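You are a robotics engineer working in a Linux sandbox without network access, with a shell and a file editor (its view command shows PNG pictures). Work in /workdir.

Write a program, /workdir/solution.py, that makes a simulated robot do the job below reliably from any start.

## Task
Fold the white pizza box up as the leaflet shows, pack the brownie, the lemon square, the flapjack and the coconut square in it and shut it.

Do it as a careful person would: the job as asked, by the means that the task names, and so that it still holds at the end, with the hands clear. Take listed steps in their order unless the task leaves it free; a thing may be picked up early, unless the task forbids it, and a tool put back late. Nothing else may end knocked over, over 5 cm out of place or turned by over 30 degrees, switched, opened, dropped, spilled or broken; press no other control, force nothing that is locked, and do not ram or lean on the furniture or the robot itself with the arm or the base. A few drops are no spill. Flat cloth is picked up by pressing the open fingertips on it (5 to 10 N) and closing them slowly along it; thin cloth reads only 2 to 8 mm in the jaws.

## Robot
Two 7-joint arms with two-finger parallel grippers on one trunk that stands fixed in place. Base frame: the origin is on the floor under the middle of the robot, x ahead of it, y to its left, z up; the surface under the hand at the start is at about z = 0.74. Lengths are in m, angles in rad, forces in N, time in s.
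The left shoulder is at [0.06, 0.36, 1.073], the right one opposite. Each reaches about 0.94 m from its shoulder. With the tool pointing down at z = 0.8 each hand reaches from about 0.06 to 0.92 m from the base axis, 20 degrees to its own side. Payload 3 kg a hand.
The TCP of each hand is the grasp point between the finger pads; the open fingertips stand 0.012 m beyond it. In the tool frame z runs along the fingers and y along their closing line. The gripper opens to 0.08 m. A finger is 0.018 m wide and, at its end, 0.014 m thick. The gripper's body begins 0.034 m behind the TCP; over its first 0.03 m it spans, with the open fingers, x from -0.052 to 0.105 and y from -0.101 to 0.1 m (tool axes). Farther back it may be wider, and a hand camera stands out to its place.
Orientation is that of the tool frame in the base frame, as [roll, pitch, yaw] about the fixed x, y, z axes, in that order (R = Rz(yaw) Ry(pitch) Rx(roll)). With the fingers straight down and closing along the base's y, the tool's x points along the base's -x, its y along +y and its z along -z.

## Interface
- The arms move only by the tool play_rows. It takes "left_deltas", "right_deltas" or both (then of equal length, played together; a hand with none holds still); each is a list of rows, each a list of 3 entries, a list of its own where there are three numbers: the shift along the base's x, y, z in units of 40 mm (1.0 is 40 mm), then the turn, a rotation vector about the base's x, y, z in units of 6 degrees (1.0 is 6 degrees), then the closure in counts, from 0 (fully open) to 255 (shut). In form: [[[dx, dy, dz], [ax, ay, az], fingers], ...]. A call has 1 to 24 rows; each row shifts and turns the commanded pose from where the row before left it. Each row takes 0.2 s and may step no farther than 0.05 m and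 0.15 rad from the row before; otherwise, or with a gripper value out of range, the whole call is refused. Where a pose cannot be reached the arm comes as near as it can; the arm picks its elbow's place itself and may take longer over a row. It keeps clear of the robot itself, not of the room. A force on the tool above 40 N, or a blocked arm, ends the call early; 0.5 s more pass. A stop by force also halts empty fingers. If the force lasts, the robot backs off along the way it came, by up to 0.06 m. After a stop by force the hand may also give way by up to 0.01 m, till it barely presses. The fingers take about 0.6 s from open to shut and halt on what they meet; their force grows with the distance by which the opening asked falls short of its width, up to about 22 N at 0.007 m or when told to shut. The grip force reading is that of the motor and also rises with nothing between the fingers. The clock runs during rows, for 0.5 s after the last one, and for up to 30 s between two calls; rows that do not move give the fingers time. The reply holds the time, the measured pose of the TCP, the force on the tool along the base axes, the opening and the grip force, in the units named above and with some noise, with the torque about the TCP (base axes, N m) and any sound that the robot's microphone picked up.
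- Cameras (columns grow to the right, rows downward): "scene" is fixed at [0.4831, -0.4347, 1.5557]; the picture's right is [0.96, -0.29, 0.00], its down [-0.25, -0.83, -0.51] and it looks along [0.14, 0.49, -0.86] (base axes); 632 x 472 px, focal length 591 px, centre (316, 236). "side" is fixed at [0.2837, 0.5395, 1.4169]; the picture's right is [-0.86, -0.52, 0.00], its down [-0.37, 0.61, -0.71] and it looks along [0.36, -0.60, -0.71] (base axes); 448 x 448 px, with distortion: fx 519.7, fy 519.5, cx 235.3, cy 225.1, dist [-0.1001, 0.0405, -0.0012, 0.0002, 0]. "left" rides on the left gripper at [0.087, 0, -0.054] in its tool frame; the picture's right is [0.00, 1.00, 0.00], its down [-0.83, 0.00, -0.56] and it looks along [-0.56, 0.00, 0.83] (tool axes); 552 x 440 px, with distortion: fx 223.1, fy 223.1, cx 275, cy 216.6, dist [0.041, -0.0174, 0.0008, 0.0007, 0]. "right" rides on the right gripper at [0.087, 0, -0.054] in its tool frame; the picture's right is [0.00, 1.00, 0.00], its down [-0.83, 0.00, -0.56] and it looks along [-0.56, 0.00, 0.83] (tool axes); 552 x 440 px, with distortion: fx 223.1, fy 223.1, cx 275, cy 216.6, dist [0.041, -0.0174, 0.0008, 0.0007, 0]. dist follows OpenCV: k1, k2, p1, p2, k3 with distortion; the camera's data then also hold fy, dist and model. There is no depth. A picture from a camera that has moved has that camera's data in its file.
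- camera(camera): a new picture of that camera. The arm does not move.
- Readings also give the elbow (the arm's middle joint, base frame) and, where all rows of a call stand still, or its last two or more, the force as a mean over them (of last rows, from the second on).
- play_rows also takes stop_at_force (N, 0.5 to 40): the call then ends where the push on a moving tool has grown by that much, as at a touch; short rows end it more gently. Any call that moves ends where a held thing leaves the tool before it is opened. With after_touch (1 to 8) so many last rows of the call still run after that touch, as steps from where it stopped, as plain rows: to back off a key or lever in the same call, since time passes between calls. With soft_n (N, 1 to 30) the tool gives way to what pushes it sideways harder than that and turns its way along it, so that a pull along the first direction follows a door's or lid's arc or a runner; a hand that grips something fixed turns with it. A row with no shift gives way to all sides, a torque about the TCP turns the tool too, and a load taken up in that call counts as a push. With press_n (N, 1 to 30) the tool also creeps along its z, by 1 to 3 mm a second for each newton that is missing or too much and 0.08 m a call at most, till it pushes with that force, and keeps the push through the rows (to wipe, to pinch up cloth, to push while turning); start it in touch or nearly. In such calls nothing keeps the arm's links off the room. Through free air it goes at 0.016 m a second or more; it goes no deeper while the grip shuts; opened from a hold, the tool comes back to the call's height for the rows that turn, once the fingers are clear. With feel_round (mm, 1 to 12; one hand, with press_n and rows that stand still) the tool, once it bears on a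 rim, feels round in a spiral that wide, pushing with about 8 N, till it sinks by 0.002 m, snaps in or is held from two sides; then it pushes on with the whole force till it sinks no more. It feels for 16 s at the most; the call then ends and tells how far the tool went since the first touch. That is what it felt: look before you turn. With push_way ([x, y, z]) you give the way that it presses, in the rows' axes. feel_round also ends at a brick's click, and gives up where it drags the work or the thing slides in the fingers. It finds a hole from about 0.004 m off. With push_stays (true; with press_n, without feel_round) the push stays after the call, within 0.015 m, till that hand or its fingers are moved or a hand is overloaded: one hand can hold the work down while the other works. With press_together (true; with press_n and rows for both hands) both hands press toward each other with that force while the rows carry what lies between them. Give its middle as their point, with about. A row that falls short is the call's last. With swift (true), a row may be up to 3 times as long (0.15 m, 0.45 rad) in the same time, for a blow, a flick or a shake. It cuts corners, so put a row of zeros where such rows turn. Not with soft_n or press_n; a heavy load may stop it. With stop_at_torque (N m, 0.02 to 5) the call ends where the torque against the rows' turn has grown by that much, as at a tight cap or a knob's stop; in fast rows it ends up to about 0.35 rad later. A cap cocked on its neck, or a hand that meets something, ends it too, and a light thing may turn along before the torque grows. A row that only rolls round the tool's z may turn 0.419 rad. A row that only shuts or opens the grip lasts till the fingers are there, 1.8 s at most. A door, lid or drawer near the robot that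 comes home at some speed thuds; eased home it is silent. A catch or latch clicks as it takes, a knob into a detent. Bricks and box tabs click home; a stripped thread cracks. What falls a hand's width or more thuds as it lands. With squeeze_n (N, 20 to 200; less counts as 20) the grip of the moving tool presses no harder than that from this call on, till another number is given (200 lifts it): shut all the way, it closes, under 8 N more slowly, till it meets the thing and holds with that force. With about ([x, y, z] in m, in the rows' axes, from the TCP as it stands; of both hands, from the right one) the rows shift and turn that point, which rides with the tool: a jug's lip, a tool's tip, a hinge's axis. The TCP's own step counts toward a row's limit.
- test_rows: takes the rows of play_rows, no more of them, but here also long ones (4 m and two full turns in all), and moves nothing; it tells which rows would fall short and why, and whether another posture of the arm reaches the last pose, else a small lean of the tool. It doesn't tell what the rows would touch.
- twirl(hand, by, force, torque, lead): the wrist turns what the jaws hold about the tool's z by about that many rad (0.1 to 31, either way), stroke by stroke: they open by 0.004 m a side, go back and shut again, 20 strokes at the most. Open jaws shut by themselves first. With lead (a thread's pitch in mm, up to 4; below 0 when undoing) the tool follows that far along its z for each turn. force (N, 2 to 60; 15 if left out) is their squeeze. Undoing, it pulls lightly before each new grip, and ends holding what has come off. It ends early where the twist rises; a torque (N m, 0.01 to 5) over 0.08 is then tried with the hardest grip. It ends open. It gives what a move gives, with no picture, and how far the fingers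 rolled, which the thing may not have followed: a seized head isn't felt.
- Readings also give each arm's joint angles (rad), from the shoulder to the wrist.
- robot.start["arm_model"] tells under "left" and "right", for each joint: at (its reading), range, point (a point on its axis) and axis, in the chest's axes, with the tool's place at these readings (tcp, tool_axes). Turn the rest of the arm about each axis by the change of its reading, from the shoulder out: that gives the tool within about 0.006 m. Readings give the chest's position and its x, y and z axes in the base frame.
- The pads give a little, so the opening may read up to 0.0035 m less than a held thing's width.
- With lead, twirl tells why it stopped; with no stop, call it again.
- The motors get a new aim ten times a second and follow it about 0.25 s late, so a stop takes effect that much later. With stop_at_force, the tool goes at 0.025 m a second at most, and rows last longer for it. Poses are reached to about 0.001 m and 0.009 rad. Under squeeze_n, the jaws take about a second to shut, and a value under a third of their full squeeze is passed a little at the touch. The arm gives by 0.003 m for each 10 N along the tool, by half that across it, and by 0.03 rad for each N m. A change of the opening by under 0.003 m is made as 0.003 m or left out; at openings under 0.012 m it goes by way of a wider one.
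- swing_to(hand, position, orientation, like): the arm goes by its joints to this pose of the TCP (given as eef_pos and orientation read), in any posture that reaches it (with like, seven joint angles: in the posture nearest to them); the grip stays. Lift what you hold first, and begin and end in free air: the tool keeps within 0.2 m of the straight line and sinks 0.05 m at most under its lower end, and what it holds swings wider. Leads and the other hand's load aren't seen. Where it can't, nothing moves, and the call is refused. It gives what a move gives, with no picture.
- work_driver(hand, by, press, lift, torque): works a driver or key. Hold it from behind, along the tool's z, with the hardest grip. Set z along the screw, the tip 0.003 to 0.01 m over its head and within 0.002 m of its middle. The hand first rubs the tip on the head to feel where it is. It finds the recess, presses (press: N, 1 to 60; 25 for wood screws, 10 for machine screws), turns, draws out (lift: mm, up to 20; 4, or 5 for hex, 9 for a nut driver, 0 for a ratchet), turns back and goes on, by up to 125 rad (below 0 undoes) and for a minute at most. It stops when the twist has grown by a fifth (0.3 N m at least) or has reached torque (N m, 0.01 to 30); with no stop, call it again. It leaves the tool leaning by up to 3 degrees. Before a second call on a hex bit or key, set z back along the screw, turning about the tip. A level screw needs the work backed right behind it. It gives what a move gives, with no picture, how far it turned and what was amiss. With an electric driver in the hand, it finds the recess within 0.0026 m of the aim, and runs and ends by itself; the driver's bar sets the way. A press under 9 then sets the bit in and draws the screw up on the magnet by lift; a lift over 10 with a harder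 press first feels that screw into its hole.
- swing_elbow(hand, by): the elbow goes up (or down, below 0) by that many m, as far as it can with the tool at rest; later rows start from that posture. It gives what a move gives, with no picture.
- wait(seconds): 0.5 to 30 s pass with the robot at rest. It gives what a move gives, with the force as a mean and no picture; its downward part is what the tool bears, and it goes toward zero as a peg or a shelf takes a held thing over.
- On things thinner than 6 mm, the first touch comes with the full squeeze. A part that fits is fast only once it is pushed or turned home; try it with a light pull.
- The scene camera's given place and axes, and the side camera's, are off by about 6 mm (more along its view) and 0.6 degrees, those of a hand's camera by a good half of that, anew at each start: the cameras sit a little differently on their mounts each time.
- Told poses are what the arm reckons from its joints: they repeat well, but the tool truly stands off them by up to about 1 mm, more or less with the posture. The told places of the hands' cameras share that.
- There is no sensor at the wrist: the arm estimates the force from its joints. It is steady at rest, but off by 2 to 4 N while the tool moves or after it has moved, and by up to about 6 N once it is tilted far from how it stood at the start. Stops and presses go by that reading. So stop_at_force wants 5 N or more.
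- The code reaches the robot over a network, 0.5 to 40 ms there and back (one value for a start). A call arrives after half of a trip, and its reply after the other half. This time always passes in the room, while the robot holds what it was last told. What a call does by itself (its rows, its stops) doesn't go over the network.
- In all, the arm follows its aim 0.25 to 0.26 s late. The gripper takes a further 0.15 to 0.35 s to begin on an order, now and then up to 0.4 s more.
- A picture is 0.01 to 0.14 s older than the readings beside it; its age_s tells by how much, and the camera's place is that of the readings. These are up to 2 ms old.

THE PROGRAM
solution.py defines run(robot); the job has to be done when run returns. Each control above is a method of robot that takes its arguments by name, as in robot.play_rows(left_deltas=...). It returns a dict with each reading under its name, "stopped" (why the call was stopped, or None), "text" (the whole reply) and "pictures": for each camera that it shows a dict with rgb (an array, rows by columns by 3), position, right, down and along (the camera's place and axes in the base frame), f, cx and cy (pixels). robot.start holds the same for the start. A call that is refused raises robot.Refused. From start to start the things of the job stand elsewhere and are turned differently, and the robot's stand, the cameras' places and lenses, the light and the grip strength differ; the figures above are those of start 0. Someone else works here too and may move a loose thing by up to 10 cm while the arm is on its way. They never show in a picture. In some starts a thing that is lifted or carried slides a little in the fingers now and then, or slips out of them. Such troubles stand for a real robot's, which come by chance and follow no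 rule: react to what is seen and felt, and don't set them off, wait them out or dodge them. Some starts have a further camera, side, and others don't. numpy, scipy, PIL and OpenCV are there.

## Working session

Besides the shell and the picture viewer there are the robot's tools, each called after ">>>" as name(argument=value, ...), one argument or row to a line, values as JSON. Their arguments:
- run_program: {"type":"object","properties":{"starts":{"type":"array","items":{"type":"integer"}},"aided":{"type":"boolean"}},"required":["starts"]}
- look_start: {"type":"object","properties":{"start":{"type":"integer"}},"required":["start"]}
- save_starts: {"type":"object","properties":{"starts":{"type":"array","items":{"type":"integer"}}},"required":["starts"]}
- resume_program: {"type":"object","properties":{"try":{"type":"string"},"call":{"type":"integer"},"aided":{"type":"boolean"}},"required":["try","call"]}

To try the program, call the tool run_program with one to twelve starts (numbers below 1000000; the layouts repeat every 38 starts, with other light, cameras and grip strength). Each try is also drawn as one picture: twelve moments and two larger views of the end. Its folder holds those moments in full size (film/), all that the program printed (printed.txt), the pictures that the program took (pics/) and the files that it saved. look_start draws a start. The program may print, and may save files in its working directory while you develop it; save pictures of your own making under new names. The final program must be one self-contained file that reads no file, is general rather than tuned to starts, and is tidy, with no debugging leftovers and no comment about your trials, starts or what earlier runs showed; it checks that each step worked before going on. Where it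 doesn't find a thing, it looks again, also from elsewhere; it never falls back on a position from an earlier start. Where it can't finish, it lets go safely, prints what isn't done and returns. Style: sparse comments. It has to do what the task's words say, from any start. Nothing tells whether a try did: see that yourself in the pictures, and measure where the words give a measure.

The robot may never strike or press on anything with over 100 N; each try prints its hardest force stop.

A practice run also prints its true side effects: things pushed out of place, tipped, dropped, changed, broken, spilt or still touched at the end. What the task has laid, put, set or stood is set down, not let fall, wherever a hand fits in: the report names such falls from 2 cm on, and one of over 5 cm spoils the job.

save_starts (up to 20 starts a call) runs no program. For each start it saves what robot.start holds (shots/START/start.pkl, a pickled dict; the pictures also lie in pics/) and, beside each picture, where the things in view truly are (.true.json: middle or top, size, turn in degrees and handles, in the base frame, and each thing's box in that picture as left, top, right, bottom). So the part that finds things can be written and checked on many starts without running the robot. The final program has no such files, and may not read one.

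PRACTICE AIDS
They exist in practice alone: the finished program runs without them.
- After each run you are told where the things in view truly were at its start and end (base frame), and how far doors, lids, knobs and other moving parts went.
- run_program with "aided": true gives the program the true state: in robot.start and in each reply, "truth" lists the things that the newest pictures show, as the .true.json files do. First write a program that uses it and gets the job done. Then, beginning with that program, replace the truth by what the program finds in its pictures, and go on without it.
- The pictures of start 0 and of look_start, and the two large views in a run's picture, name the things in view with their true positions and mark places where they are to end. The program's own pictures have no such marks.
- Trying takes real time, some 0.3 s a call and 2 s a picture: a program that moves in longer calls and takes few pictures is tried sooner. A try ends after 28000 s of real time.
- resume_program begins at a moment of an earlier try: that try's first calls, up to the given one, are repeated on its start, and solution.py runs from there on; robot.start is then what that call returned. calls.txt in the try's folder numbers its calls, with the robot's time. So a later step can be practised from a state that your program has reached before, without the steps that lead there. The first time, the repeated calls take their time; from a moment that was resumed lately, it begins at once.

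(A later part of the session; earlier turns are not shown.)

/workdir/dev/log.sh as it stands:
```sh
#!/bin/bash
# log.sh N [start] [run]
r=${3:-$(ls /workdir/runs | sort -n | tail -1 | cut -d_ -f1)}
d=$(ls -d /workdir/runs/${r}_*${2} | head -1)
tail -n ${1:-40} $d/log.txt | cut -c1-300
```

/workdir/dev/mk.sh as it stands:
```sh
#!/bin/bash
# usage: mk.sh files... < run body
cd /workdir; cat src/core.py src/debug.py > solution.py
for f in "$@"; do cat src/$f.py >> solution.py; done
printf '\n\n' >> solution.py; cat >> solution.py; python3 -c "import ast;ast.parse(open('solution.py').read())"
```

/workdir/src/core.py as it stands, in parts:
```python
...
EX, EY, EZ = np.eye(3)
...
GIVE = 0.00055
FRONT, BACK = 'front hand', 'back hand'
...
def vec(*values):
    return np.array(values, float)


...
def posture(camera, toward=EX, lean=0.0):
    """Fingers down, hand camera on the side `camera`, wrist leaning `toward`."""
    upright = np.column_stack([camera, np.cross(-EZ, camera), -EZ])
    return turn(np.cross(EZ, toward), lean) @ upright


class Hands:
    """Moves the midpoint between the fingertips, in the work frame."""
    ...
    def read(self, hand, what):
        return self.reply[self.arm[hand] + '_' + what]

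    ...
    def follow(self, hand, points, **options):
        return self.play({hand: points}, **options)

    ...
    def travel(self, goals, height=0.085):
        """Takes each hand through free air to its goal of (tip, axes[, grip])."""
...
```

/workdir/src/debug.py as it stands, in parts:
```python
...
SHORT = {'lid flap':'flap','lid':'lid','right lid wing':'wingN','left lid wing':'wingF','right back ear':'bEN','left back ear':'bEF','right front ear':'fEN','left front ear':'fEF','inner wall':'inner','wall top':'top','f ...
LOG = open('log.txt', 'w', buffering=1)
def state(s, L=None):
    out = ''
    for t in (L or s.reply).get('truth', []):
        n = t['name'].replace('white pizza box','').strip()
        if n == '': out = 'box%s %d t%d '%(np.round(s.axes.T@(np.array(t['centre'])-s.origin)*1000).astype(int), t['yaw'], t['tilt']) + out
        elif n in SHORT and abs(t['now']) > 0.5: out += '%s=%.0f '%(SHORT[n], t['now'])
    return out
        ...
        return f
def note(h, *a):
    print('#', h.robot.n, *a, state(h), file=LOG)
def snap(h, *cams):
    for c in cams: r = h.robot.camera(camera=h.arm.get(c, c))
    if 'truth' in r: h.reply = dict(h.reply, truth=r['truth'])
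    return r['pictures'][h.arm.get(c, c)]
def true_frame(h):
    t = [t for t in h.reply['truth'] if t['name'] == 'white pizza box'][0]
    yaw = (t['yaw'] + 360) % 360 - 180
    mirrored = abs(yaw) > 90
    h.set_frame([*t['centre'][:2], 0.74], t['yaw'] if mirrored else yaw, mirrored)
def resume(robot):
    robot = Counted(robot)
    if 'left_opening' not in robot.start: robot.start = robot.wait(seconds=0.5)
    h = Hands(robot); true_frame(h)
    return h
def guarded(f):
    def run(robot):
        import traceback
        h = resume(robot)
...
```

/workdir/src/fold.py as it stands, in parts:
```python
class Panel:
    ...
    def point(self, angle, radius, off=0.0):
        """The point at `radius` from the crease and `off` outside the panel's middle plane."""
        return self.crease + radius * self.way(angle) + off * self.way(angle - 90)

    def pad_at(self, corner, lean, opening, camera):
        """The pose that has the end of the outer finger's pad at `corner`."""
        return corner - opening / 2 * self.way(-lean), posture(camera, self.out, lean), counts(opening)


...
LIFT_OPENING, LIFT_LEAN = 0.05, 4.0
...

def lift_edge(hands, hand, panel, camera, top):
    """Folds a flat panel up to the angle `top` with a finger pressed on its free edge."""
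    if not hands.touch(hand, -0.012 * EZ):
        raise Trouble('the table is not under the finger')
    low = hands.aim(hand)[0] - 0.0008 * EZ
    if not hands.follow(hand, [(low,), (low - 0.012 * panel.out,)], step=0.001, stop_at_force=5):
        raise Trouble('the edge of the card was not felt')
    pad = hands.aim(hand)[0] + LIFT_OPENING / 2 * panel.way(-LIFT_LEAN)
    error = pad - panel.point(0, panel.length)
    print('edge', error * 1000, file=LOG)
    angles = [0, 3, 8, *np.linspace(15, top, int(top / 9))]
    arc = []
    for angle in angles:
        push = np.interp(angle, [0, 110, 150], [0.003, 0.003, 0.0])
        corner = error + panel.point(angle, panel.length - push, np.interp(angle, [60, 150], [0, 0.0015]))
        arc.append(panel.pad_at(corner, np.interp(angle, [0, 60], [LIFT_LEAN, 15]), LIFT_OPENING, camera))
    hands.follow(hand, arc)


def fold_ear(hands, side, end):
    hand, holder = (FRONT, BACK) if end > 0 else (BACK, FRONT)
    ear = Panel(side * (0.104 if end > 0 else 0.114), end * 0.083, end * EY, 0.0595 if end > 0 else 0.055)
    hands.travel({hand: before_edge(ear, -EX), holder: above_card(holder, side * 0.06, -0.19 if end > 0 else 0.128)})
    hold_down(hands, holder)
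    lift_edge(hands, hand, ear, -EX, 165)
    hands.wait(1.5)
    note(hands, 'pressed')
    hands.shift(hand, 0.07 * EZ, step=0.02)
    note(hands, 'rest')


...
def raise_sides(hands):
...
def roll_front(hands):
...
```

```bash
cd /workdir; python3 - <<'EOF'
import re,glob,json
s=open('src/fold.py').read()
a=s.index("def lift_edge"); b=s.index("def fold_ear")
s=s[:a]+'''def lift_edge(hands, hand, panel, camera, top, push=0.004):
    """Folds a flat panel up to the angle `top` with a finger pressed on its free edge."""
    def pose(angle, radius, sink):
        corner = panel.point(angle, radius, np.interp(angle, [60, 150], [0, 0.0015])) - sink * EZ
        return panel.pad_at(corner, np.interp(angle, [0, 60], [LIFT_LEAN, 15]), LIFT_OPENING, camera)

    path = [pose(0, panel.length + gap, sink) for gap, sink in
            ((0.005, -0.002), (0.005, 0.0012), (0.005, 0.0012), (0.001, 0.0012), (-push, 0.0012), (-push, 0.0012))]
    for angle in (3, 8, *np.linspace(15, top, int(top / 9))):
        path.append(pose(angle, panel.length - np.interp(angle, [30, 80, 110, 150], [push, 0.003, 0.003, 0]), 0))
    hands.follow(hand, path)


'''+s[b:]
s=s.replace("def fold_ear(hands, side, end):","def fold_ear(hands, side, end, push=0.004):").replace("ear, -EX, 165)","ear, -EX, 165, push)")
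open('src/fold.py','w').write(s)
s=open('src/debug.py').read()
s=s.replace("""    h = Hands(robot); true_frame(h)
""","""    h = Hands(robot); true_frame(h)
    for arm in h.aims:
        fz = h.reply[arm+'_force'][2]
        if fz > 7: h.aims[arm] = h.aims[arm][0]-GIVE*fz*EZ, h.aims[arm][1]
""")
s=s.replace("def note(h, *a):\n","def note(h, *a):\n    if LOOK: snap(h, *LOOK)\n").replace("LOG = open","LOOK = []\nLOG = open")
open('src/debug.py','w').write(s)
zs=set()
for f in glob.glob('shots/*/pics/*scene*.true.json'):
    for t in json.load(open(f))['things']:
        if t['name']=='white pizza box': zs.add(tuple(t['foot_top_z']))
print(zs)
EOF
dev/mk.sh fold <<'EOF'
@guarded
def run(h):
    h.travel({FRONT:(vec(-.05,.3,.2),posture(EY)), BACK:(vec(-.05,-.33,.2),posture(-EX))})
    snap(h,'side', FRONT, BACK, 'scene')
    k = int(h.origin[1]*1000)
    pushes = {27:(.004,)*4, 75:(.001,.002,.006,.008)}.get(k,(.008,.006,.002,.001))
    for (side,end),push in zip(((1,-1),(-1,-1),(-1,1),(1,1)),pushes):
        true_frame(h)
        fold_ear(h,side,end,push)
    h.travel({FRONT:(vec(-.05,.3,.2),posture(EY)), BACK:(vec(-.05,-.33,.2),posture(-EX))})
    snap(h,'side', FRONT, BACK, 'scene')
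EOF
```

```text
{(0.74, 0.743)}
```

>>> run_program(
  starts=[29,0,5],
  aided=true,
)

```text
start 29: the program ran to its end; ended at 69 s after 43 calls; force stops 0; side effects: none; picture: runs/016_start29/film.png
truly, at the start (base frame, m): white pizza box middle [0.607, 0.027, 0.741], turned 179.0 degrees; brownie middle [0.798, 0.124, 0.759], turned -93.0 degrees; white pizza box inside top [0.607, 0.026, 0.743], turned 179.0 degrees; lemon square middle [0.795, 0.042, 0.759], turned -90.0 degrees; flapjack middle [0.793, -0.04, 0.759], turned -95.0 degrees; coconut square middle [0.79, -0.121, 0.759], turned -91.0 degrees; white pizza box lid middle [0.602, -0.189, 0.741], turned to 0.0 degrees (shut 90.0, open 0.0); blue lolly stick middle [0.563, 0.377, 0.797], turned -90.0 degrees; white pizza box lid flap middle [0.6, -0.29, 0.741], turned to 0.0 degrees (shut 90.0, open 0.0); purple lolly stick middle [0.638, 0.377, 0.797], turned -90.0 degrees; white pizza box left lid wing middle [0.698, -0.194, 0.741], turned to 0.0 degrees (shut 90.0, open 0.0); white pizza box right lid wing middle [0.506, -0.19, 0.741], turned to 0.0 degrees (shut 90.0, open 0.0); green lolly stick middle [0.713, 0.377, 0.797], turned -90.0 degrees; white pizza box back wall middle [0.604, -0.083, 0.741], turned to -0.0 degrees (shut 90.0, open 0.0); orange lolly stick middle [0.563, 0.453, 0.797], turned -90.0 degrees; yellow lolly stick middle [0.638, 0.453, 0.797], turned -90.0 degrees
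truly, at the end (base frame, m): white pizza box middle [0.609, 0.027, 0.742], turned 179.0 degrees; brownie middle [0.798, 0.124, 0.759], turned -93.0 degrees; white pizza box inside top [0.609, 0.026, 0.743], turned 179.0 degrees; lemon square middle [0.795, 0.042, 0.759], turned -90.0 degrees; flapjack middle [0.793, -0.04, 0.759], turned -95.0 degrees; coconut square middle [0.79, -0.121, 0.759], turned -91.0 degrees; blue lolly stick middle [0.563, 0.377, 0.797], turned -90.0 degrees; purple lolly stick middle [0.638, 0.377, 0.797], turned -90.0 degrees; orange lolly stick middle [0.563, 0.453, 0.797], turned -90.0 degrees; yellow lolly stick middle [0.638, 0.453, 0.797], turned -90.0 degrees; stick holder middle [0.638, 0.415, 0.769], turned -90.0 degrees; green lolly stick middle [0.713, 0.377, 0.797], turned -90.0 degrees; white pizza box lid flap middle [0.602, -0.29, 0.742], turned to 0.0 degrees (shut 90.0, open 0.0); white pizza box right lid wing middle [0.508, -0.19, 0.742], turned to 0.0 degrees (shut 90.0, open 0.0); red lolly stick middle [0.713, 0.453, 0.797], turned -90.0 degrees; white pizza box lid middle [0.604, -0.189, 0.742], turned to 0.1 degrees (shut 90.0, open 0.0)
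truly, parts that move: white pizza box lid turns from 90 (shut) to 0 (open) degrees: 0 at the start, 0 to 0.1 on the way, 0.1 at the end; white pizza box lid flap turns from 90 (shut) to 0 (open) degrees: 0 at the start, 0 to 0 on the way, 0 at the end; white pizza box left lid wing turns from 90 (shut) to 0 (open) degrees: 0 at the start, 0 to 0 on the way, -0 at the end; white pizza box right lid wing turns from 90 (shut) to 0 (open) degrees: 0 at the start, 0 to 0 on the way, 0 at the end; white pizza box back wall turns from 90 (shut) to 0 (open) degrees: -0 at the start, -0.1 to -0 on the way, -0.1 at the end; white pizza box left back ear turns from 90 (shut) to 0 (open) degrees: 0 at the start, 0 to 166.2 on the way, 93.5 at the end; white pizza box left front ear turns from 90 (shut) to 0 (open) degrees: -0 at the start, -0 to 164 on the way, 91.1 at the end; white pizza box wall top turns from 90 (shut) to 0 (open) degrees: -0 at the start, -0 to 0.3 on the way, 0.3 at the end

start 0: the program ran to its end; ended at 35 s after 22 calls; force stops 1, the hardest at 40 N; side effects: none; picture: runs/016_start0/film.png
truly, at the start (base frame, m): white pizza box middle [0.602, 0.075, 0.741], turned 169.0 degrees; brownie middle [0.801, 0.123, 0.759], turned -92.0 degrees; white pizza box inside top [0.602, 0.073, 0.743], turned 169.0 degrees; lemon square middle [0.801, 0.041, 0.759], turned -88.0 degrees; flapjack middle [0.801, -0.041, 0.759], turned -93.0 degrees; coconut square middle [0.801, -0.123, 0.759], turned -89.0 degrees; white pizza box lid flap middle [0.542, -0.236, 0.741], turned to 0.0 degrees (shut 90.0, open 0.0); purple lolly stick middle [0.638, 0.327, 0.797], turned -90.0 degrees; blue lolly stick middle [0.563, 0.327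, 0.797], turned -90.0 degrees; white pizza box lid middle [0.561, -0.137, 0.741], turned to 0.0 degrees (shut 90.0, open 0.0); white pizza box right lid wing middle [0.466, -0.122, 0.741], turned to 0.0 degrees (shut 90.0, open 0.0); green lolly stick middle [0.713, 0.327, 0.797], turned -90.0 degrees; yellow lolly stick middle [0.638, 0.403, 0.797], turned -90.0 degrees; orange lolly stick middle [0.563, 0.403, 0.797], turned -90.0 degrees; red lolly stick middle [0.713, 0.403, 0.797], turned -90.0 degrees; stick holder middle [0.638, 0.365, 0.769], turned -90.0 degrees
truly, at the end (base frame, m): white pizza box middle [0.604, 0.076, 0.742], turned 169.0 degrees; brownie middle [0.801, 0.123, 0.759], turned -92.0 degrees; white pizza box inside top [0.603, 0.075, 0.743], turned 169.0 degrees; lemon square middle [0.801, 0.041, 0.759], turned -88.0 degrees; flapjack middle [0.801, -0.041, 0.759], turned -93.0 degrees; coconut square middle [0.801, -0.123, 0.759], turned -89.0 degrees; white pizza box right front ear middle [0.522, 0.207, 0.742], turned to -0.0 degrees (shut 90.0, open 0.0); white pizza box right lid wing middle [0.467, -0.12, 0.742], turned to 0.0 degrees (shut 90.0, open 0.0); white pizza box lid middle [0.561, -0.136, 0.741], turned to 0.0 degrees (shut 90.0, open 0.0); white pizza box back wall middle [0.582, -0.032, 0.742], turned to 0.0 degrees (shut 90.0, open 0.0); white pizza box front wall middle [0.626, 0.185, 0.742], turned to -0.0 degrees (shut 90.0, open 0.0); white pizza box wall top middle [0.631, 0.212, 0.742], turned to 0.2 degrees (shut 90.0, open 0.0); white pizza box right back ear middle [0.483, 0.011, 0.768], turned to 80.0 degrees (shut 90.0, open 0.0); white pizza box inner wall middle [0.636, 0.238, 0.742], turned to 0.0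 degrees (shut 90.0, open 0.0); blue lolly stick middle [0.564, 0.329, 0.797], turned -90.0 degrees; white pizza box right side middle [0.5, 0.097, 0.742], turned to -0.0 degrees (shut 90.0, open 0.0)
truly, parts that move: white pizza box lid flap turns from 90 (shut) to 0 (open) degrees: 0 at the start, 0 to 0 on the way, 0 at the end; white pizza box lid turns from 90 (shut) to 0 (open) degrees: 0 at the start, 0 to 0 on the way, 0 at the end; white pizza box right lid wing turns from 90 (shut) to 0 (open) degrees: 0 at the start, 0 to 0 on the way, 0 at the end; white pizza box left back ear turns from 90 (shut) to 0 (open) degrees: 0 at the start, 0 to 7.6 on the way, 7.6 at the end; white pizza box left front ear turns from 90 (shut) to 0 (open) degrees: -0 at the start, -0 to -0 on the way, 0 at the end; white pizza box wall top turns from 90 (shut) to 0 (open) degrees: -0 at the start, -0 to 0.2 on the way, 0.2 at the end; white pizza box front wall turns from 90 (shut) to 0 (open) degrees: -0 at the start, -0 to -0 on the way, -0 at the end; white pizza box inner wall turns from 90 (shut) to 0 (open) degrees: 0 at the start, 0 to 0 on the way, 0 at the end
<run_path>.Trouble: stopped in row 16 (left hand): the force on the tool passed its limit at 40 N (the readings are from after the stop); the commanded pose is now the measured one

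start 5: the program ran to its end; ended at 65 s after 41 calls; force stops 0; side effects: none; picture: runs/016_start5/film.png
truly, at the start (base frame, m): white pizza box middle [0.642, -0.058, 0.742], turned -177.0 degrees; brownie middle [0.805, 0.115, 0.759], turned -84.0 degrees; white pizza box inside top [0.642, -0.06, 0.743], turned -177.0 degrees; lemon square middle [0.815, 0.034, 0.759], turned -81.0 degrees; flapjack middle [0.825, -0.048, 0.759], turned -86.0 degrees; coconut square middle [0.836, -0.129, 0.759], turned -82.0 degrees; blue lolly stick middle [0.613, 0.327, 0.797], turned -90.0 degrees; white pizza box lid middle [0.653, -0.274, 0.741], turned to 0.1 degrees (shut 90.0, open 0.0); white pizza box right lid wing middle [0.558, -0.282, 0.741], turned to 0.0 degrees (shut 90.0, open 0.0); white pizza box right front ear middle [0.531, 0.049, 0.742], turned to 0.0 degrees (shut 90.0, open 0.0); white pizza box back wall middle [0.648, -0.169, 0.742], turned to -0.1 degrees (shut 90.0, open 0.0); white pizza box lid flap middle [0.658, -0.375, 0.741], turned to -0.0 degrees (shut 90.0, open 0.0); white pizza box right back ear middle [0.542, -0.174, 0.742], turned to -0.0 degrees (shut 90.0, open 0.0); white pizza box left lid wing middle [0.749, -0.272, 0.741], turned to 0.0 degrees (shut 90.0, open 0.0); white pizza box inner wall middle [0.633, 0.107, 0.742], turned to 0.0 degrees (shut 90.0, open 0.0); purple lolly stick middle [0.688, 0.327, 0.797], turned -90.0 degrees
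truly, at the end (base frame, m): white pizza box middle [0.646, -0.057, 0.742], turned -177.0 degrees; brownie middle [0.805, 0.115, 0.759], turned -84.0 degrees; white pizza box inside top [0.646, -0.059, 0.743], turned -177.0 degrees; lemon square middle [0.815, 0.034, 0.759], turned -81.0 degrees; flapjack middle [0.825, -0.048, 0.759], turned -86.0 degrees; coconut square middle [0.836, -0.129, 0.759], turned -82.0 degrees; blue lolly stick middle [0.613, 0.327, 0.797], turned -90.0 degrees; purple lolly stick middle [0.688, 0.327, 0.797], turned -90.0 degrees; white pizza box lid flap middle [0.663, -0.374, 0.742], turned to 0.0 degrees (shut 90.0, open 0.0); orange lolly stick middle [0.613, 0.403, 0.797], turned -90.0 degrees; white pizza box right lid wing middle [0.562, -0.281, 0.742], turned to 0.1 degrees (shut 90.0, open 0.0); stick holder middle [0.688, 0.365, 0.769], turned -90.0 degrees; yellow lolly stick middle [0.688, 0.403, 0.797], turned -90.0 degrees; white pizza box lid middle [0.657, -0.273, 0.742], turned to 0.0 degrees (shut 90.0, open 0.0); green lolly stick middle [0.763, 0.327, 0.797], turned -90.0 degrees; white pizza box inner wall middle [0.637, 0.108, 0.742], turned to -0.0 degrees (shut 90.0, open 0.0)
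truly, parts that move: white pizza box lid turns from 90 (shut) to 0 (open) degrees: 0.1 at the start, 0 to 0.1 on the way, 0 at the end; white pizza box right lid wing turns from 90 (shut) to 0 (open) degrees: 0 at the start, -0.1 to 0.1 on the way, 0.1 at the end; white pizza box right front ear turns from 90 (shut) to 0 (open) degrees: 0 at the start, -0.1 to 165.1 on the way, 90.9 at the end; white pizza box back wall turns from 90 (shut) to 0 (open) degrees: -0.1 at the start, -0.1 to 0 on the way, -0 at the end; white pizza box lid flap turns from 90 (shut) to 0 (open) degrees: -0 at the start, -0 to -0 on the way, 0 at the end; white pizza box right back ear turns from 90 (shut) to 0 (open) degrees: -0 at the start, -0 to 164.9 on the way, 91.3 at the end; white pizza box left lid wing turns from 90 (shut) to 0 (open) degrees: 0 at the start, 0 to 0 on the way, -0 at the end; white pizza box inner wall turns from 90 (shut) to 0 (open) degrees: 0 at the start, 0 to 0 on the way, -0 at the end
```

```bash
cd /workdir; for s in t29 t0 t5; do dev/log.sh 200 $s | grep -E '^#|^edge|Trouble' ; echo; done
```

```text
# 12 pressed box[1 0 2] 179 t0 bEF=166 
# 13 rest box[1 0 2] 179 t0 bEF=94 
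# 20 pressed box[0 0 1] 179 t0 bEN=165 
# 21 rest box[0 0 2] 179 t0 bEN=91 
# 28 pressed box[0 0 2] 179 t0 fEN=165 bEN=91 
# 29 rest box[0 0 2] 179 t0 fEN=91 bEN=91 bEF=94 
# 36 pressed box[1 0 2] 179 t0 fEF=164 bEF=94 
# 37 rest box[1 0 2] 179 t0 fEF=91 bEF=94 
# 43 end box[1 0 2] 179 t0 

# 12 pressed box[1 0 2] 169 t0 bEF=8 
# 13 rest box[1 0 2] 169 t0 bEF=8 
# 20 pressed box[0 0 2] 169 t0 bEN=146 
# 21 rest box[0 0 2] 169 t0 bEN=139 
    raise Trouble(stopped)
<run_path>.Trouble: stopped in row 16 (left hand): the force on the tool passed its limit at 40 N (the readings are from after the stop); the commanded pose is now the measured one
# 22 end box[1 1 2] 169 t0 bEN=80 

# 11 pressed box[2 0 2] -177 t0 bEF=164 
# 12 rest box[2 0 2] -177 t0 bEF=91 
# 18 pressed box[1 1 2] -177 t0 bEN=165 
# 19 rest box[1 1 2] -177 t0 bEN=91 
# 26 pressed box[ 0 -1  2] -177 t0 fEN=165 bEN=91 
# 27 rest box[ 0 -1  2] -177 t0 fEN=91 bEN=91 bEF=91 
# 34 pressed box[1 1 2] -177 t0 bEF=91 fEF=6 
# 35 rest box[1 1 2] -177 t0 bEF=91 fEF=6 
# 41 end box[1 1 2] -177 t0 
```

```bash
cd /workdir
python3 - <<'EOF'
import glob,json,numpy as np
for s in range(38):
    T={}
    for f in glob.glob(f'shots/{s}/pics/*.true.json'):
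        for t in json.load(open(f))['things']: T[t['name']]=t
    b=T['white pizza box']
    cakes=[T[n]['centre'] for n in ('brownie','lemon square','flapjack','coconut square') if n in T]
    c=np.array(cakes); 
    oth={n:t for n,t in T.items() if 'pizza' not in n and n not in('brownie','lemon square','flapjack','coconut square')}
    near=sorted(oth.items(), key=lambda kv: np.hypot(*(np.array(kv[1].get('centre',kv[1].get('top'))[:2])-b['centre'][:2])))[:1]
    d=c[0]-c[-1]
    print(s, b['centre'][:2], b['yaw'], 'cakes', len(c), c.mean(0)[:2].round(3), 'ang %.0f'%np.degrees(np.arctan2(d[1],d[0])), [(n,t.get('centre')[:2]) for n,t in near], T.get('stick holder',{}).get('centre'), T.get('stick holder',{}).get('size'))
EOF
```

```text
0 [0.602, 0.075] 169.0 cakes 4 [0.801 0.   ] ang 90 [('purple lolly stick', [0.638, 0.327])] [0.638, 0.365, 0.769] [0.12, 0.2, 0.058]
1 [0.644, 0.006] -174.0 cakes 4 [ 0.836 -0.076] ang 90 [('blue lolly stick', [0.613, 0.227])] None None
2 [0.686, 0.015] -168.0 cakes 4 [0.888 0.005] ang 86 [('blue lolly stick', [0.663, 0.327])] [0.738, 0.365, 0.769] [0.12, 0.2, 0.058]
3 [0.629, -0.181] 172.0 cakes 4 [ 0.826 -0.183] ang 95 [] None None
4 [0.633, 0.098] 148.0 cakes 4 [ 0.843 -0.071] ang 92 [('blue lolly stick', [0.613, 0.327])] [0.688, 0.365, 0.769] [0.12, 0.2, 0.058]
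5 [0.642, -0.058] -177.0 cakes 4 [ 0.82  -0.007] ang 97 [('blue lolly stick', [0.613, 0.327])] None None
6 [0.642, -0.022] -167.0 cakes 4 [ 0.835 -0.09 ] ang 94 [('blue lolly stick', [0.613, 0.327])] None None
7 [0.578, 0.056] -175.0 cakes 4 [0.79  0.019] ang 88 [('blue lolly stick', [0.563, 0.327])] [0.638, 0.365, 0.769] [0.12, 0.2, 0.058]
8 [0.665, 0.03] 170.0 cakes 4 [ 0.84  -0.043] ang 88 [('purple lolly stick', [0.688, 0.327])] None None
9 [0.596, -0.155] 157.0 cakes 4 [ 0.793 -0.101] ang 90 [('blue lolly stick', [0.563, 0.227])] [0.638, 0.265, 0.769] [0.12, 0.2, 0.058]
10 [0.618, 0.069] -173.0 cakes 4 [0.85  0.047] ang 90 [('blue lolly stick', [0.613, 0.377])] None None
11 [0.609, -0.023] 2.0 cakes 4 [ 0.792 -0.003] ang 89 [('purple lolly stick', [0.596, 0.334])] [0.592, 0.372, 0.769] [0.12, 0.2, 0.058]
12 [0.67, 0.044] 174.0 cakes 4 [ 0.836 -0.084] ang 88 [('purple lolly stick', [0.688, 0.277])] None None
13 [0.615, 0.084] 177.0 cakes 4 [0.801 0.   ] ang 90 [('purple lolly stick', [0.638, 0.327])] None None
14 [0.621, -0.019] 168.0 cakes 4 [0.79  0.138] ang -91 [('purple lolly stick', [0.638, 0.377])] None None
15 [0.57, 0.03] 154.0 cakes 4 [ 0.795 -0.002] ang 90 [('blue lolly stick', [0.563, 0.327])] [0.638, 0.365, 0.769] [0.12, 0.2, 0.058]
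16 [0.615, 0.062] 167.0 cakes 4 [0.79 0.03] ang 87 [('purple lolly stick', [0.638, 0.377])] None None
17 [0.642, 0.058] -173.0 cakes 4 [ 0.835 -0.126] ang 90 [('blue lolly stick', [0.613, 0.277])] None None
18 [0.549, 0.034] -176.0 cakes 4 [ 0.776 -0.01 ] ang 96 [('blue lolly stick', [0.563, 0.327])] [0.638, 0.365, 0.769] [0.12, 0.2, 0.058]
19 [0.627, -0.068] 157.0 cakes 4 [ 0.844 -0.046] ang 90 [('blue lolly stick', [0.613, 0.277])] [0.688, 0.315, 0.769] [0.12, 0.2, 0.058]
20 [0.645, -0.042] 164.0 cakes 4 [0.848 0.056] ang 91 [('blue lolly stick', [0.613, 0.377])] None None
21 [0.559, -0.015] 177.0 cakes 4 [ 0.756 -0.201] ang 86 [('blue lolly stick', [0.563, 0.227])] None None
22 [0.662, 0.076] 180.0 cakes 4 [0.846 0.024] ang 89 [('purple lolly stick', [0.688, 0.377])] [0.688, 0.415, 0.769] [0.12, 0.2, 0.058]
23 [0.576, 0.027] 159.0 cakes 4 [0.786 0.038] ang 89 [('blue lolly stick', [0.563, 0.377])] None None
24 [0.593, -0.075] 170.0 cakes 4 [ 0.79  -0.112] ang 92 [('blue lolly stick', [0.563, 0.227])] [0.638, 0.265, 0.769] [0.12, 0.2, 0.058]
25 [0.617, -0.068] -167.0 cakes 4 [ 0.806 -0.062] ang 99 [('blue lolly stick', [0.613, 0.227])] None None
26 [0.586, -0.096] 172.0 cakes 4 [ 0.789 -0.026] ang 87 [('blue lolly stick', [0.563, 0.277])] [0.638, 0.315, 0.769] [0.12, 0.2, 0.058]
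27 [0.604, -0.005] 168.0 cakes 4 [0.79  0.003] ang 88 [('purple lolly stick', [0.638, 0.327])] None None
28 [0.6, -0.016] -6.0 cakes 4 [ 0.788 -0.009] ang 89 [('blue lolly stick', [0.563, 0.327])] [0.638, 0.365, 0.769] [0.12, 0.2, 0.058]
29 [0.607, 0.027] 179.0 cakes 4 [0.794 0.001] ang 88 [('purple lolly stick', [0.638, 0.377])] None None
30 [0.598, -0.03] -173.0 cakes 4 [ 0.784 -0.005] ang 90 [('blue lolly stick', [0.563, 0.327])] [0.638, 0.365, 0.769] [0.12, 0.2, 0.058]
31 [0.619, 0.076] 158.0 cakes 4 [0.837 0.011] ang 90 [('blue lolly stick', [0.613, 0.327])] [0.688, 0.365, 0.769] [0.12, 0.2, 0.058]
32 [0.585, -0.038] 163.0 cakes 4 [0.792 0.158] ang 91 [('blue lolly stick', [0.563, 0.377])] [0.638, 0.415, 0.769] [0.12, 0.2, 0.058]
33 [0.603, -0.066] 175.0 cakes 4 [0.794 0.012] ang 92 [('purple lolly stick', [0.638, 0.327])] None None
34 [0.574, 0.095] 177.0 cakes 4 [0.772 0.207] ang 96 [('blue lolly stick', [0.563, 0.427])] [0.638, 0.465, 0.769] [0.12, 0.2, 0.058]
35 [0.567, 0.127] 169.0 cakes 4 [0.789 0.126] ang 88 [('blue lolly stick', [0.563, 0.427])] None None
36 [0.598, -0.018] -178.0 cakes 4 [0.766 0.001] ang 88 [('blue lolly stick', [0.563, 0.327])] [0.638, 0.365, 0.769] [0.12, 0.2, 0.058]
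37 [0.556, 0.006] -172.0 cakes 4 [ 0.789 -0.003] ang 88 [('blue lolly stick', [0.563, 0.327])] [0.638, 0.365, 0.769] [0.12, 0.2, 0.058]
```

View /workdir/pics/scenes_a.png

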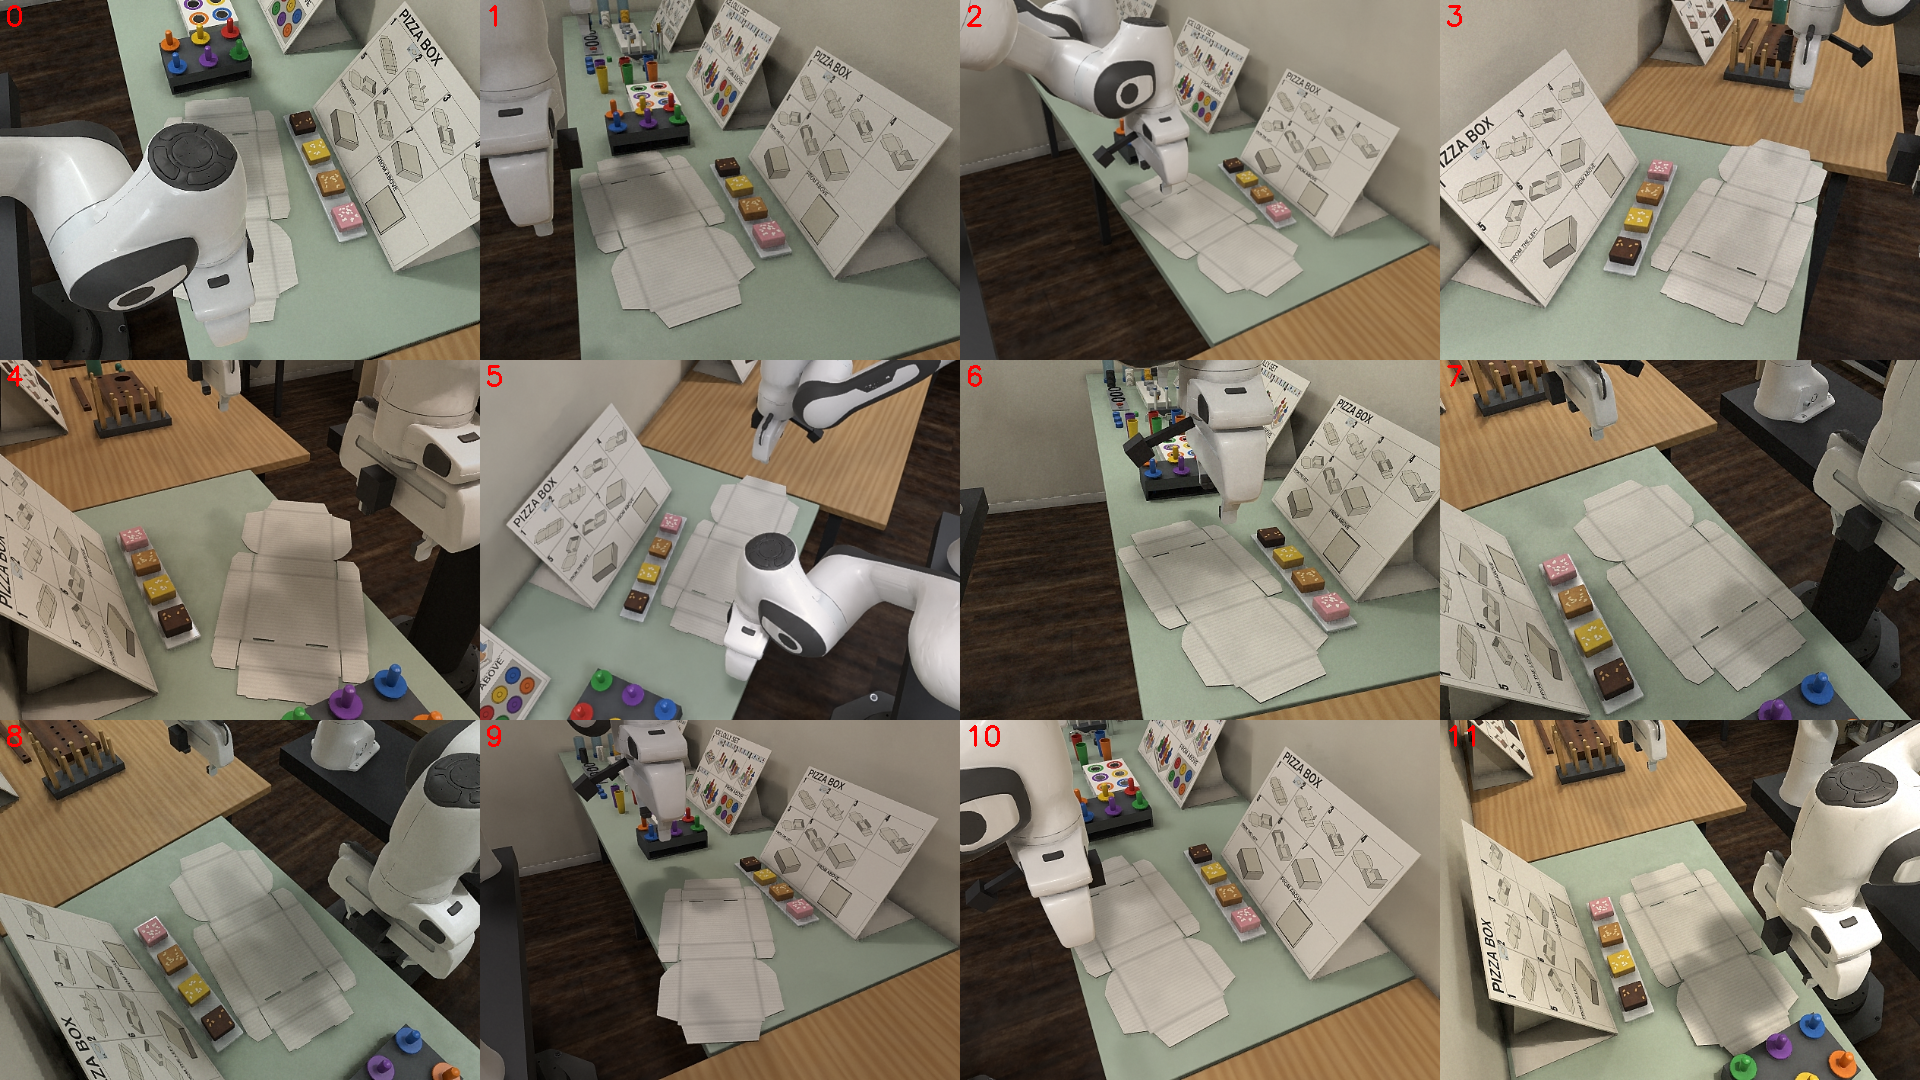

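```bash
cd /workdir; sed -i 's/push=0.004/push=0.0055/g' src/fold.py; dev/mk.sh fold <<'EOF'
@guarded
def run(h):
    raise_sides(h)
    snap(h,'side','scene')
    true_frame(h)
    roll_front(h)
    snap(h,'side',FRONT,BACK,'scene')
EOF
```

```text
(no output)
```

>>> resume_program(
  try="016_start29",
  call=43,
  aided=true,
)

```text
start 29: the program ran to its end; ended at 115 s after 37 calls; force stops 0; side effects: bake box left back ear is still touched; picture: runs/017_start29/film.png
truly, at the start (base frame, m): white pizza box middle [0.607, 0.027, 0.741], turned 179.0 degrees; brownie middle [0.798, 0.124, 0.759], turned -93.0 degrees; white pizza box inside top [0.607, 0.026, 0.743], turned 179.0 degrees; lemon square middle [0.795, 0.042, 0.759], turned -90.0 degrees; flapjack middle [0.793, -0.04, 0.759], turned -95.0 degrees; coconut square middle [0.79, -0.121, 0.759], turned -91.0 degrees; white pizza box lid middle [0.602, -0.189, 0.741], turned to 0.0 degrees (shut 90.0, open 0.0); blue lolly stick middle [0.563, 0.377, 0.797], turned -90.0 degrees; white pizza box lid flap middle [0.6, -0.29, 0.741], turned to 0.0 degrees (shut 90.0, open 0.0); purple lolly stick middle [0.638, 0.377, 0.797], turned -90.0 degrees; white pizza box left lid wing middle [0.698, -0.194, 0.741], turned to 0.0 degrees (shut 90.0, open 0.0); white pizza box right lid wing middle [0.506, -0.19, 0.741], turned to 0.0 degrees (shut 90.0, open 0.0); green lolly stick middle [0.713, 0.377, 0.797], turned -90.0 degrees; white pizza box back wall middle [0.604, -0.083, 0.741], turned to -0.0 degrees (shut 90.0, open 0.0); orange lolly stick middle [0.563, 0.453, 0.797], turned -90.0 degrees; yellow lolly stick middle [0.638, 0.453, 0.797], turned -90.0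 degrees
truly, at the end (base frame, m): white pizza box middle [0.565, 0.012, 0.748], turned 159.0 degrees; brownie middle [0.798, 0.124, 0.759], turned -93.0 degrees; white pizza box inside top [0.564, 0.01, 0.75], turned 159.0 degrees; lemon square middle [0.795, 0.042, 0.759], turned -90.0 degrees; flapjack middle [0.793, -0.04, 0.759], turned -95.0 degrees; coconut square middle [0.79, -0.121, 0.759], turned -91.0 degrees; white pizza box front wall middle [0.604, 0.115, 0.749], turned to 1.1 degrees (shut 90.0, open 0.0); white pizza box left back ear middle [0.642, -0.078, 0.751], turned to 172.0 degrees (shut 90.0, open 0.0); white pizza box wall top middle [0.614, 0.141, 0.749], turned to 0.4 degrees (shut 90.0, open 0.0); white pizza box left side middle [0.663, -0.026, 0.747], turned to 18.2 degrees (shut 90.0, open 0.0); white pizza box inner wall middle [0.624, 0.166, 0.75], turned to 0.2 degrees (shut 90.0, open 0.0); white pizza box right front ear middle [0.528, 0.114, 0.791], turned to 90.6 degrees (shut 90.0, open 0.0); white pizza box left front ear middle [0.689, 0.063, 0.774], turned to 72.0 degrees (shut 90.0, open 0.0); white pizza box back wall middle [0.525, -0.092, 0.749], turned to 1.4 degrees (shut 90.0, open 0.0); white pizza box right side middle [0.476, 0.045, 0.775], turned to 51.1 degrees (shut 90.0, open 0.0); white pizza box right back ear middle [0.468, -0.04, 0.79], turned to 90.9 degrees (shut 90.0, open 0.0)
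truly, parts that move: white pizza box lid turns from 90 (shut) to 0 (open) degrees: 0 at the start, 0 to 0.1 on the way, 0.1 at the end; white pizza box lid flap turns from 90 (shut) to 0 (open) degrees: 0 at the start, 0 to 0 on the way, 0 at the end; white pizza box left lid wing turns from 90 (shut) to 0 (open) degrees: 0 at the start, 0 to 0.5 on the way, 0.5 at the end; white pizza box right lid wing turns from 90 (shut) to 0 (open) degrees: 0 at the start, 0 to 0.2 on the way, 0.2 at the end; white pizza box back wall turns from 90 (shut) to 0 (open) degrees: -0 at the start, -0.1 to 1.5 on the way, 1.4 at the end; white pizza box left back ear turns from 90 (shut) to 0 (open) degrees: 0 at the start, 0 to 172 on the way, 172 at the end; white pizza box left front ear turns from 90 (shut) to 0 (open) degrees: -0 at the start, -0 to 164 on the way, 72 at the end; white pizza box wall top turns from 90 (shut) to 0 (open) degrees: -0 at the start, -0.2 to 0.4 on the way, 0.4 at the end
```

```bash
cd /workdir; dev/log.sh 200 | cut -c1-250
```

```text
1 72s raise_sides B[  -0.4 -159.6   12.1] e[-0.  0.  0.] F[-0.5 -0.1 -0.5] o80.0 F[90.1 83.4 90.7] e[0.  0.2 0.4] F[ 0.7 -0.4  1.7] o80.0    box[0 0 2] 179 t0 fEF=91 bEN=91 bEF=94 
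2 73s raise_sides B[   0.  -160.7   10.8] e[ 0.  -0.3 -0.1] F[-0.5  0.2 -0.3] o80.0 (f z90.7 Fz2)    box[0 0 2] 179 t0 fEF=91 bEN=91 bEF=94 
3 74s hold_down/raise_sides B[   0.1 -160.9    4. ] e[ 0.1 -0.5  1.1] F[ 0.1 -1.3  3. ] o79.8 (f z90.8 Fz2)    box[0 0 2] 179 t0 fEF=91 bEN=91 bEF=94 
4 75s press/hold_down B[   0.8 -161.     3.5] e[ 0.8 -0.7  0.6] F[-3.3 -5.  20. ] o80.0 (f z91.1 Fz2)    box[0 0 1] 179 t0 fEF=91 bEF=94 bEN=91 
5 76s push_side/raise_sides F[93.7 82.8 35. ] e[-0.1 -0.1  0.3] F[-0.2 -0.7 -1.1] o80.0 (b z3.5 Fz19)    box[0 0 2] 179 t0 fEF=91 bEF=94 bEN=91 
6 80s push_side/raise_sides F[10.6 81.  54. ] e[ 1.9 -2.   6.2] F[-1.5 -0.9 11. ] o79.6 (b z3.5 Fz20)    box[-2  2  1] 180 t0 fEF=96 bEF=94 sideF=77 
# 7 far side held box[-2  2  1] 180 t0 fEF=96 bEF=94 sideF=77 
8 83s push_side/raise_sides F[-93.6  82.6  34.8] e[ 0.2 -0.2  0.2] F[-0.6 -2.7 -0.2] o80.0 (b z3.5 Fz20)    box[-2  2  2] 180 t0 fEN=91 bEF=94 
9 86s push_side/raise_sides F[-7.  82.8 52.6] e[ 1.7 -0.2  4.8] F[-0.5 -1.6  8.6] o79.8 (b z3.4 Fz20)    box[5 2 1] 178 t0 fEN=90 fEF=91 bEN=91 
10 88s press/raise_sides F[-5.7 82.3 51.5] e[ 3.  -0.7  3.7] F[ 1.5 -0.7 11.2] o79.4 (b z3.4 Fz19)    box[5 2 1] 178 t0 fEN=91 fEF=91 bEN=91 
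11 90s push_side/raise_sides B[ 64.3 -82.1  60.3] e[-0.  0.  0.] F[0.2 0.5 0. ] o80.0 (f z47.9 Fz10)    box[1 2 2] 179 t0 bEF=93 fEN=91 fEF=90 sideF=38 sideN=88 bEN=91 
12 90s push_side/raise_sides B[ 66.  -83.8  58.4] e[ 0.2 -0.4 -0.1] F[-0.   2.2 -0.2] o80.0 (f z47.4 Fz12)    box[1 2 2] 179 t0 bEF=93 fEN=91 fEF=90 sideF=37 sideN=90 bEN=91 
13 92s push_side/raise_sides B[  9.6 -83.8  49.3] e[ 0.9 -0.8  1.5] F[4.1 1.2 3.1] o80.0 (f z45.5 Fz10)    box[-30  -9   1] 162 t0 bEF=144 fEN=89 sideF=40 fEF=66 bEN=91 sideN=92 
14 94s press/raise_sides B[  9.5 -83.9  35.3] e[  0.8  -0.9 -12.5] F[ 3.6 -1.   3.7] o80.0 (f z45.4 Fz13)    box[-35 -10   1] 160 t0 bEF=172 fEN=89 sideF=39 fEF=66 bEN=91 sideN=92 
# 14 sides box[-35 -10   1] 160 t0 bEF=172 fEN=89 sideF=39 fEF=66 bEN=91 sideN=92 
17 97s roll_front F[ -2.5 166.6   3.5] e[ 0.  0. -0.] F[ 0.3  0.  -0.2] o50.1 (b z19.3 Fz1)    box[-9  3  3] 157 t1 bEF=172 sideF=15 fEN=91 fEF=72 bEN=91 
18 97s roll_front F[  0.4 166.3   8.7] e[ 0.2 -0.1 -0.3] F[-1.2 -1.3 -1.1] o49.9 (b z19.1 Fz1)    box[-9  3  4] 157 t2 bEF=172 sideF=15 fEN=91 fEF=72 bEN=91 
19 101s lift_edge/roll_front F[ -0.1 130.8  48.4] e[-0.1  0.4 -0.4] F[-1.  -1.9 -0.3] o49.9 (b z19.0 Fz2)    box[-6 -9  8] 159 t5 bEF=172 front=1 sideF=18 fEN=91 back=2 fEF=72 bEN=91 sideN=51 
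20 102s roll_front F[  0.4 169.9  63.8] e[ 0.4 -0.5  0. ] F[-0.8 -1.  -1.1] o49.9 (b z19.0 Fz3)    box[ -6 -10   8] 159 t5 bEF=172 sideF=18 front=1 back=2 fEN=91 fEF=72 bEN=91 sideN=51 
# 20 inner lifted box[ -6 -10   8] 159 t5 bEF=172 sideF=18 front=1 back=2 fEN=91 fEF=72 bEN=91 sideN=51 
21 103s roll_front F[  0.1 226.2   4.1] e[ 0.   0.1 -0.2] F[-0.7 -1.6  0.8] o35.0 (b z19.3 Fz3)    box[-6 -9  8] 159 t4 bEF=172 sideF=18 back=1 front=1 fEF=72 bEN=91 
22 104s roll_front F[  0.2 208.6  16.3] e[ 0.2 -0.6  0.4] F[ 0.8 -1.4 -0.3] o35.0 (b z19.2 Fz3)    box[-6 -9  8] 159 t5 bEF=172 sideF=18 back=1 front=1 fEF=72 bEN=91 fEN=91 
23 105s roll_front F[ -0.  191.7  38.3] e[-0.  -0.4 -0.1] F[-0.3 -0.2 -1.1] o35.0 (b z19.2 Fz3)    box[-6 -9  8] 159 t5 bEF=172 sideF=18 back=1 front=1 fEF=72 fEN=91 bEN=91 sideN=51 
24 106s roll_front F[  0.3 162.7  59.4] e[ 0.3 -0.1 -0.5] F[ 1.  -0.5 -2.9] o35.0 (b z19.0 Fz2)    box[-6 -9  8] 159 t5 bEF=172 sideF=18 front=1 back=2 fEN=91 fEF=72 bEN=91 sideN=51 
25 107s roll_front F[ -1.  132.1  70.7] e[-1.   0.  -0.3] F[-0.1  0.1 -0.9] o35.0 (b z19.1 Fz2)    box[-6 -9  8] 159 t5 bEF=172 sideF=18 front=1 back=2 fEN=91 fEF=72 bEN=91 sideN=51 
26 108s roll_front F[-0.2 99.1 68.4] e[-0.2 -0.  -0.1] F[ 0.3  0.7 -1.1] o35.0 (b z19.1 Fz2)    box[-6 -9  8] 159 t5 bEF=172 sideF=18 front=1 fEN=91 back=2 fEF=72 bEN=91 sideN=51 
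27 109s roll_front F[-0.1 79.  55.6] e[-0.1 -0.3 -0. ] F[ 0.2 -0.  -0.9] o35.0 (b z19.3 Fz2)    box[-6 -9  8] 159 t4 bEF=172 sideF=18 front=1 fEN=91 fEF=72 back=1 sideN=51 bEN=91 
28 110s roll_front F[-0.1 73.6 41.8] e[-0.1 -0.4 -0.2] F[ 0.5 -1.3 -0.1] o35.0 (b z19.1 Fz2)    box[-6 -9  8] 159 t5 bEF=172 front=1 sideF=18 fEN=91 fEF=72 back=2 sideN=51 bEN=91 
29 110s roll_front F[ 0.7 71.9 26.8] e[ 0.7 -0.1 -0.2] F[-0.3 -0.9 -0.9] o35.0 (b z19.2 Fz2)    box[-6 -9  8] 159 t5 bEF=172 front=1 sideF=18 fEN=91 fEF=72 back=1 sideN=51 bEN=91 
30 111s roll_front F[-0.3 71.9 18.9] e[-0.3 -0.1 -0.1] F[ 1.2 -0.3  0.2] o35.0 (b z19.2 Fz1)    box[-6 -9  8] 159 t5 front=1 bEF=172 sideF=18 fEN=91 fEF=72 back=1 sideN=51 bEN=91 
# 30 rolled box[-6 -9  8] 159 t5 front=1 bEF=172 sideF=18 fEN=91 fEF=72 back=1 sideN=51 bEN=91 
31 112s roll_front F[-0.2 75.  18.4] e[-0.2 -0.2 -0.6] F[-1.  -1.3 -0.1] o26.0 (b z19.2 Fz1)    box[-6 -9  8] 159 t5 front=1 bEF=172 sideF=18 fEN=91 fEF=72 back=1 sideN=51 bEN=91 
32 113s roll_front F[-0.1 79.5 18.9] e[-0.1 -0.2 -0.1] F[-0.1 -1.3 -0.5] o17.0 (b z19.2 Fz1)    box[-6 -9  8] 159 t5 front=1 bEF=172 sideF=18 fEN=91 fEF=72 back=1 sideN=51 bEN=91 
33 114s roll_front F[-0.4 83.1 19. ] e[-0.4 -0.3  0. ] F[ 1.4 -1.2 -2. ] o8.0 (b z19.2 Fz1)    box[-6 -9  8] 159 t5 front=1 bEF=172 sideF=18 fEN=91 fEF=72 back=1 sideN=51 bEN=91 
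# 33 closed box[-6 -9  8] 159 t5 front=1 bEF=172 sideF=18 fEN=91 fEF=72 back=1 sideN=51 bEN=91 
# 37 end box[-6 -9  8] 159 t5 front=1 bEF=172 sideF=18 fEN=91 fEF=72 back=1 sideN=51 bEN=91 
```

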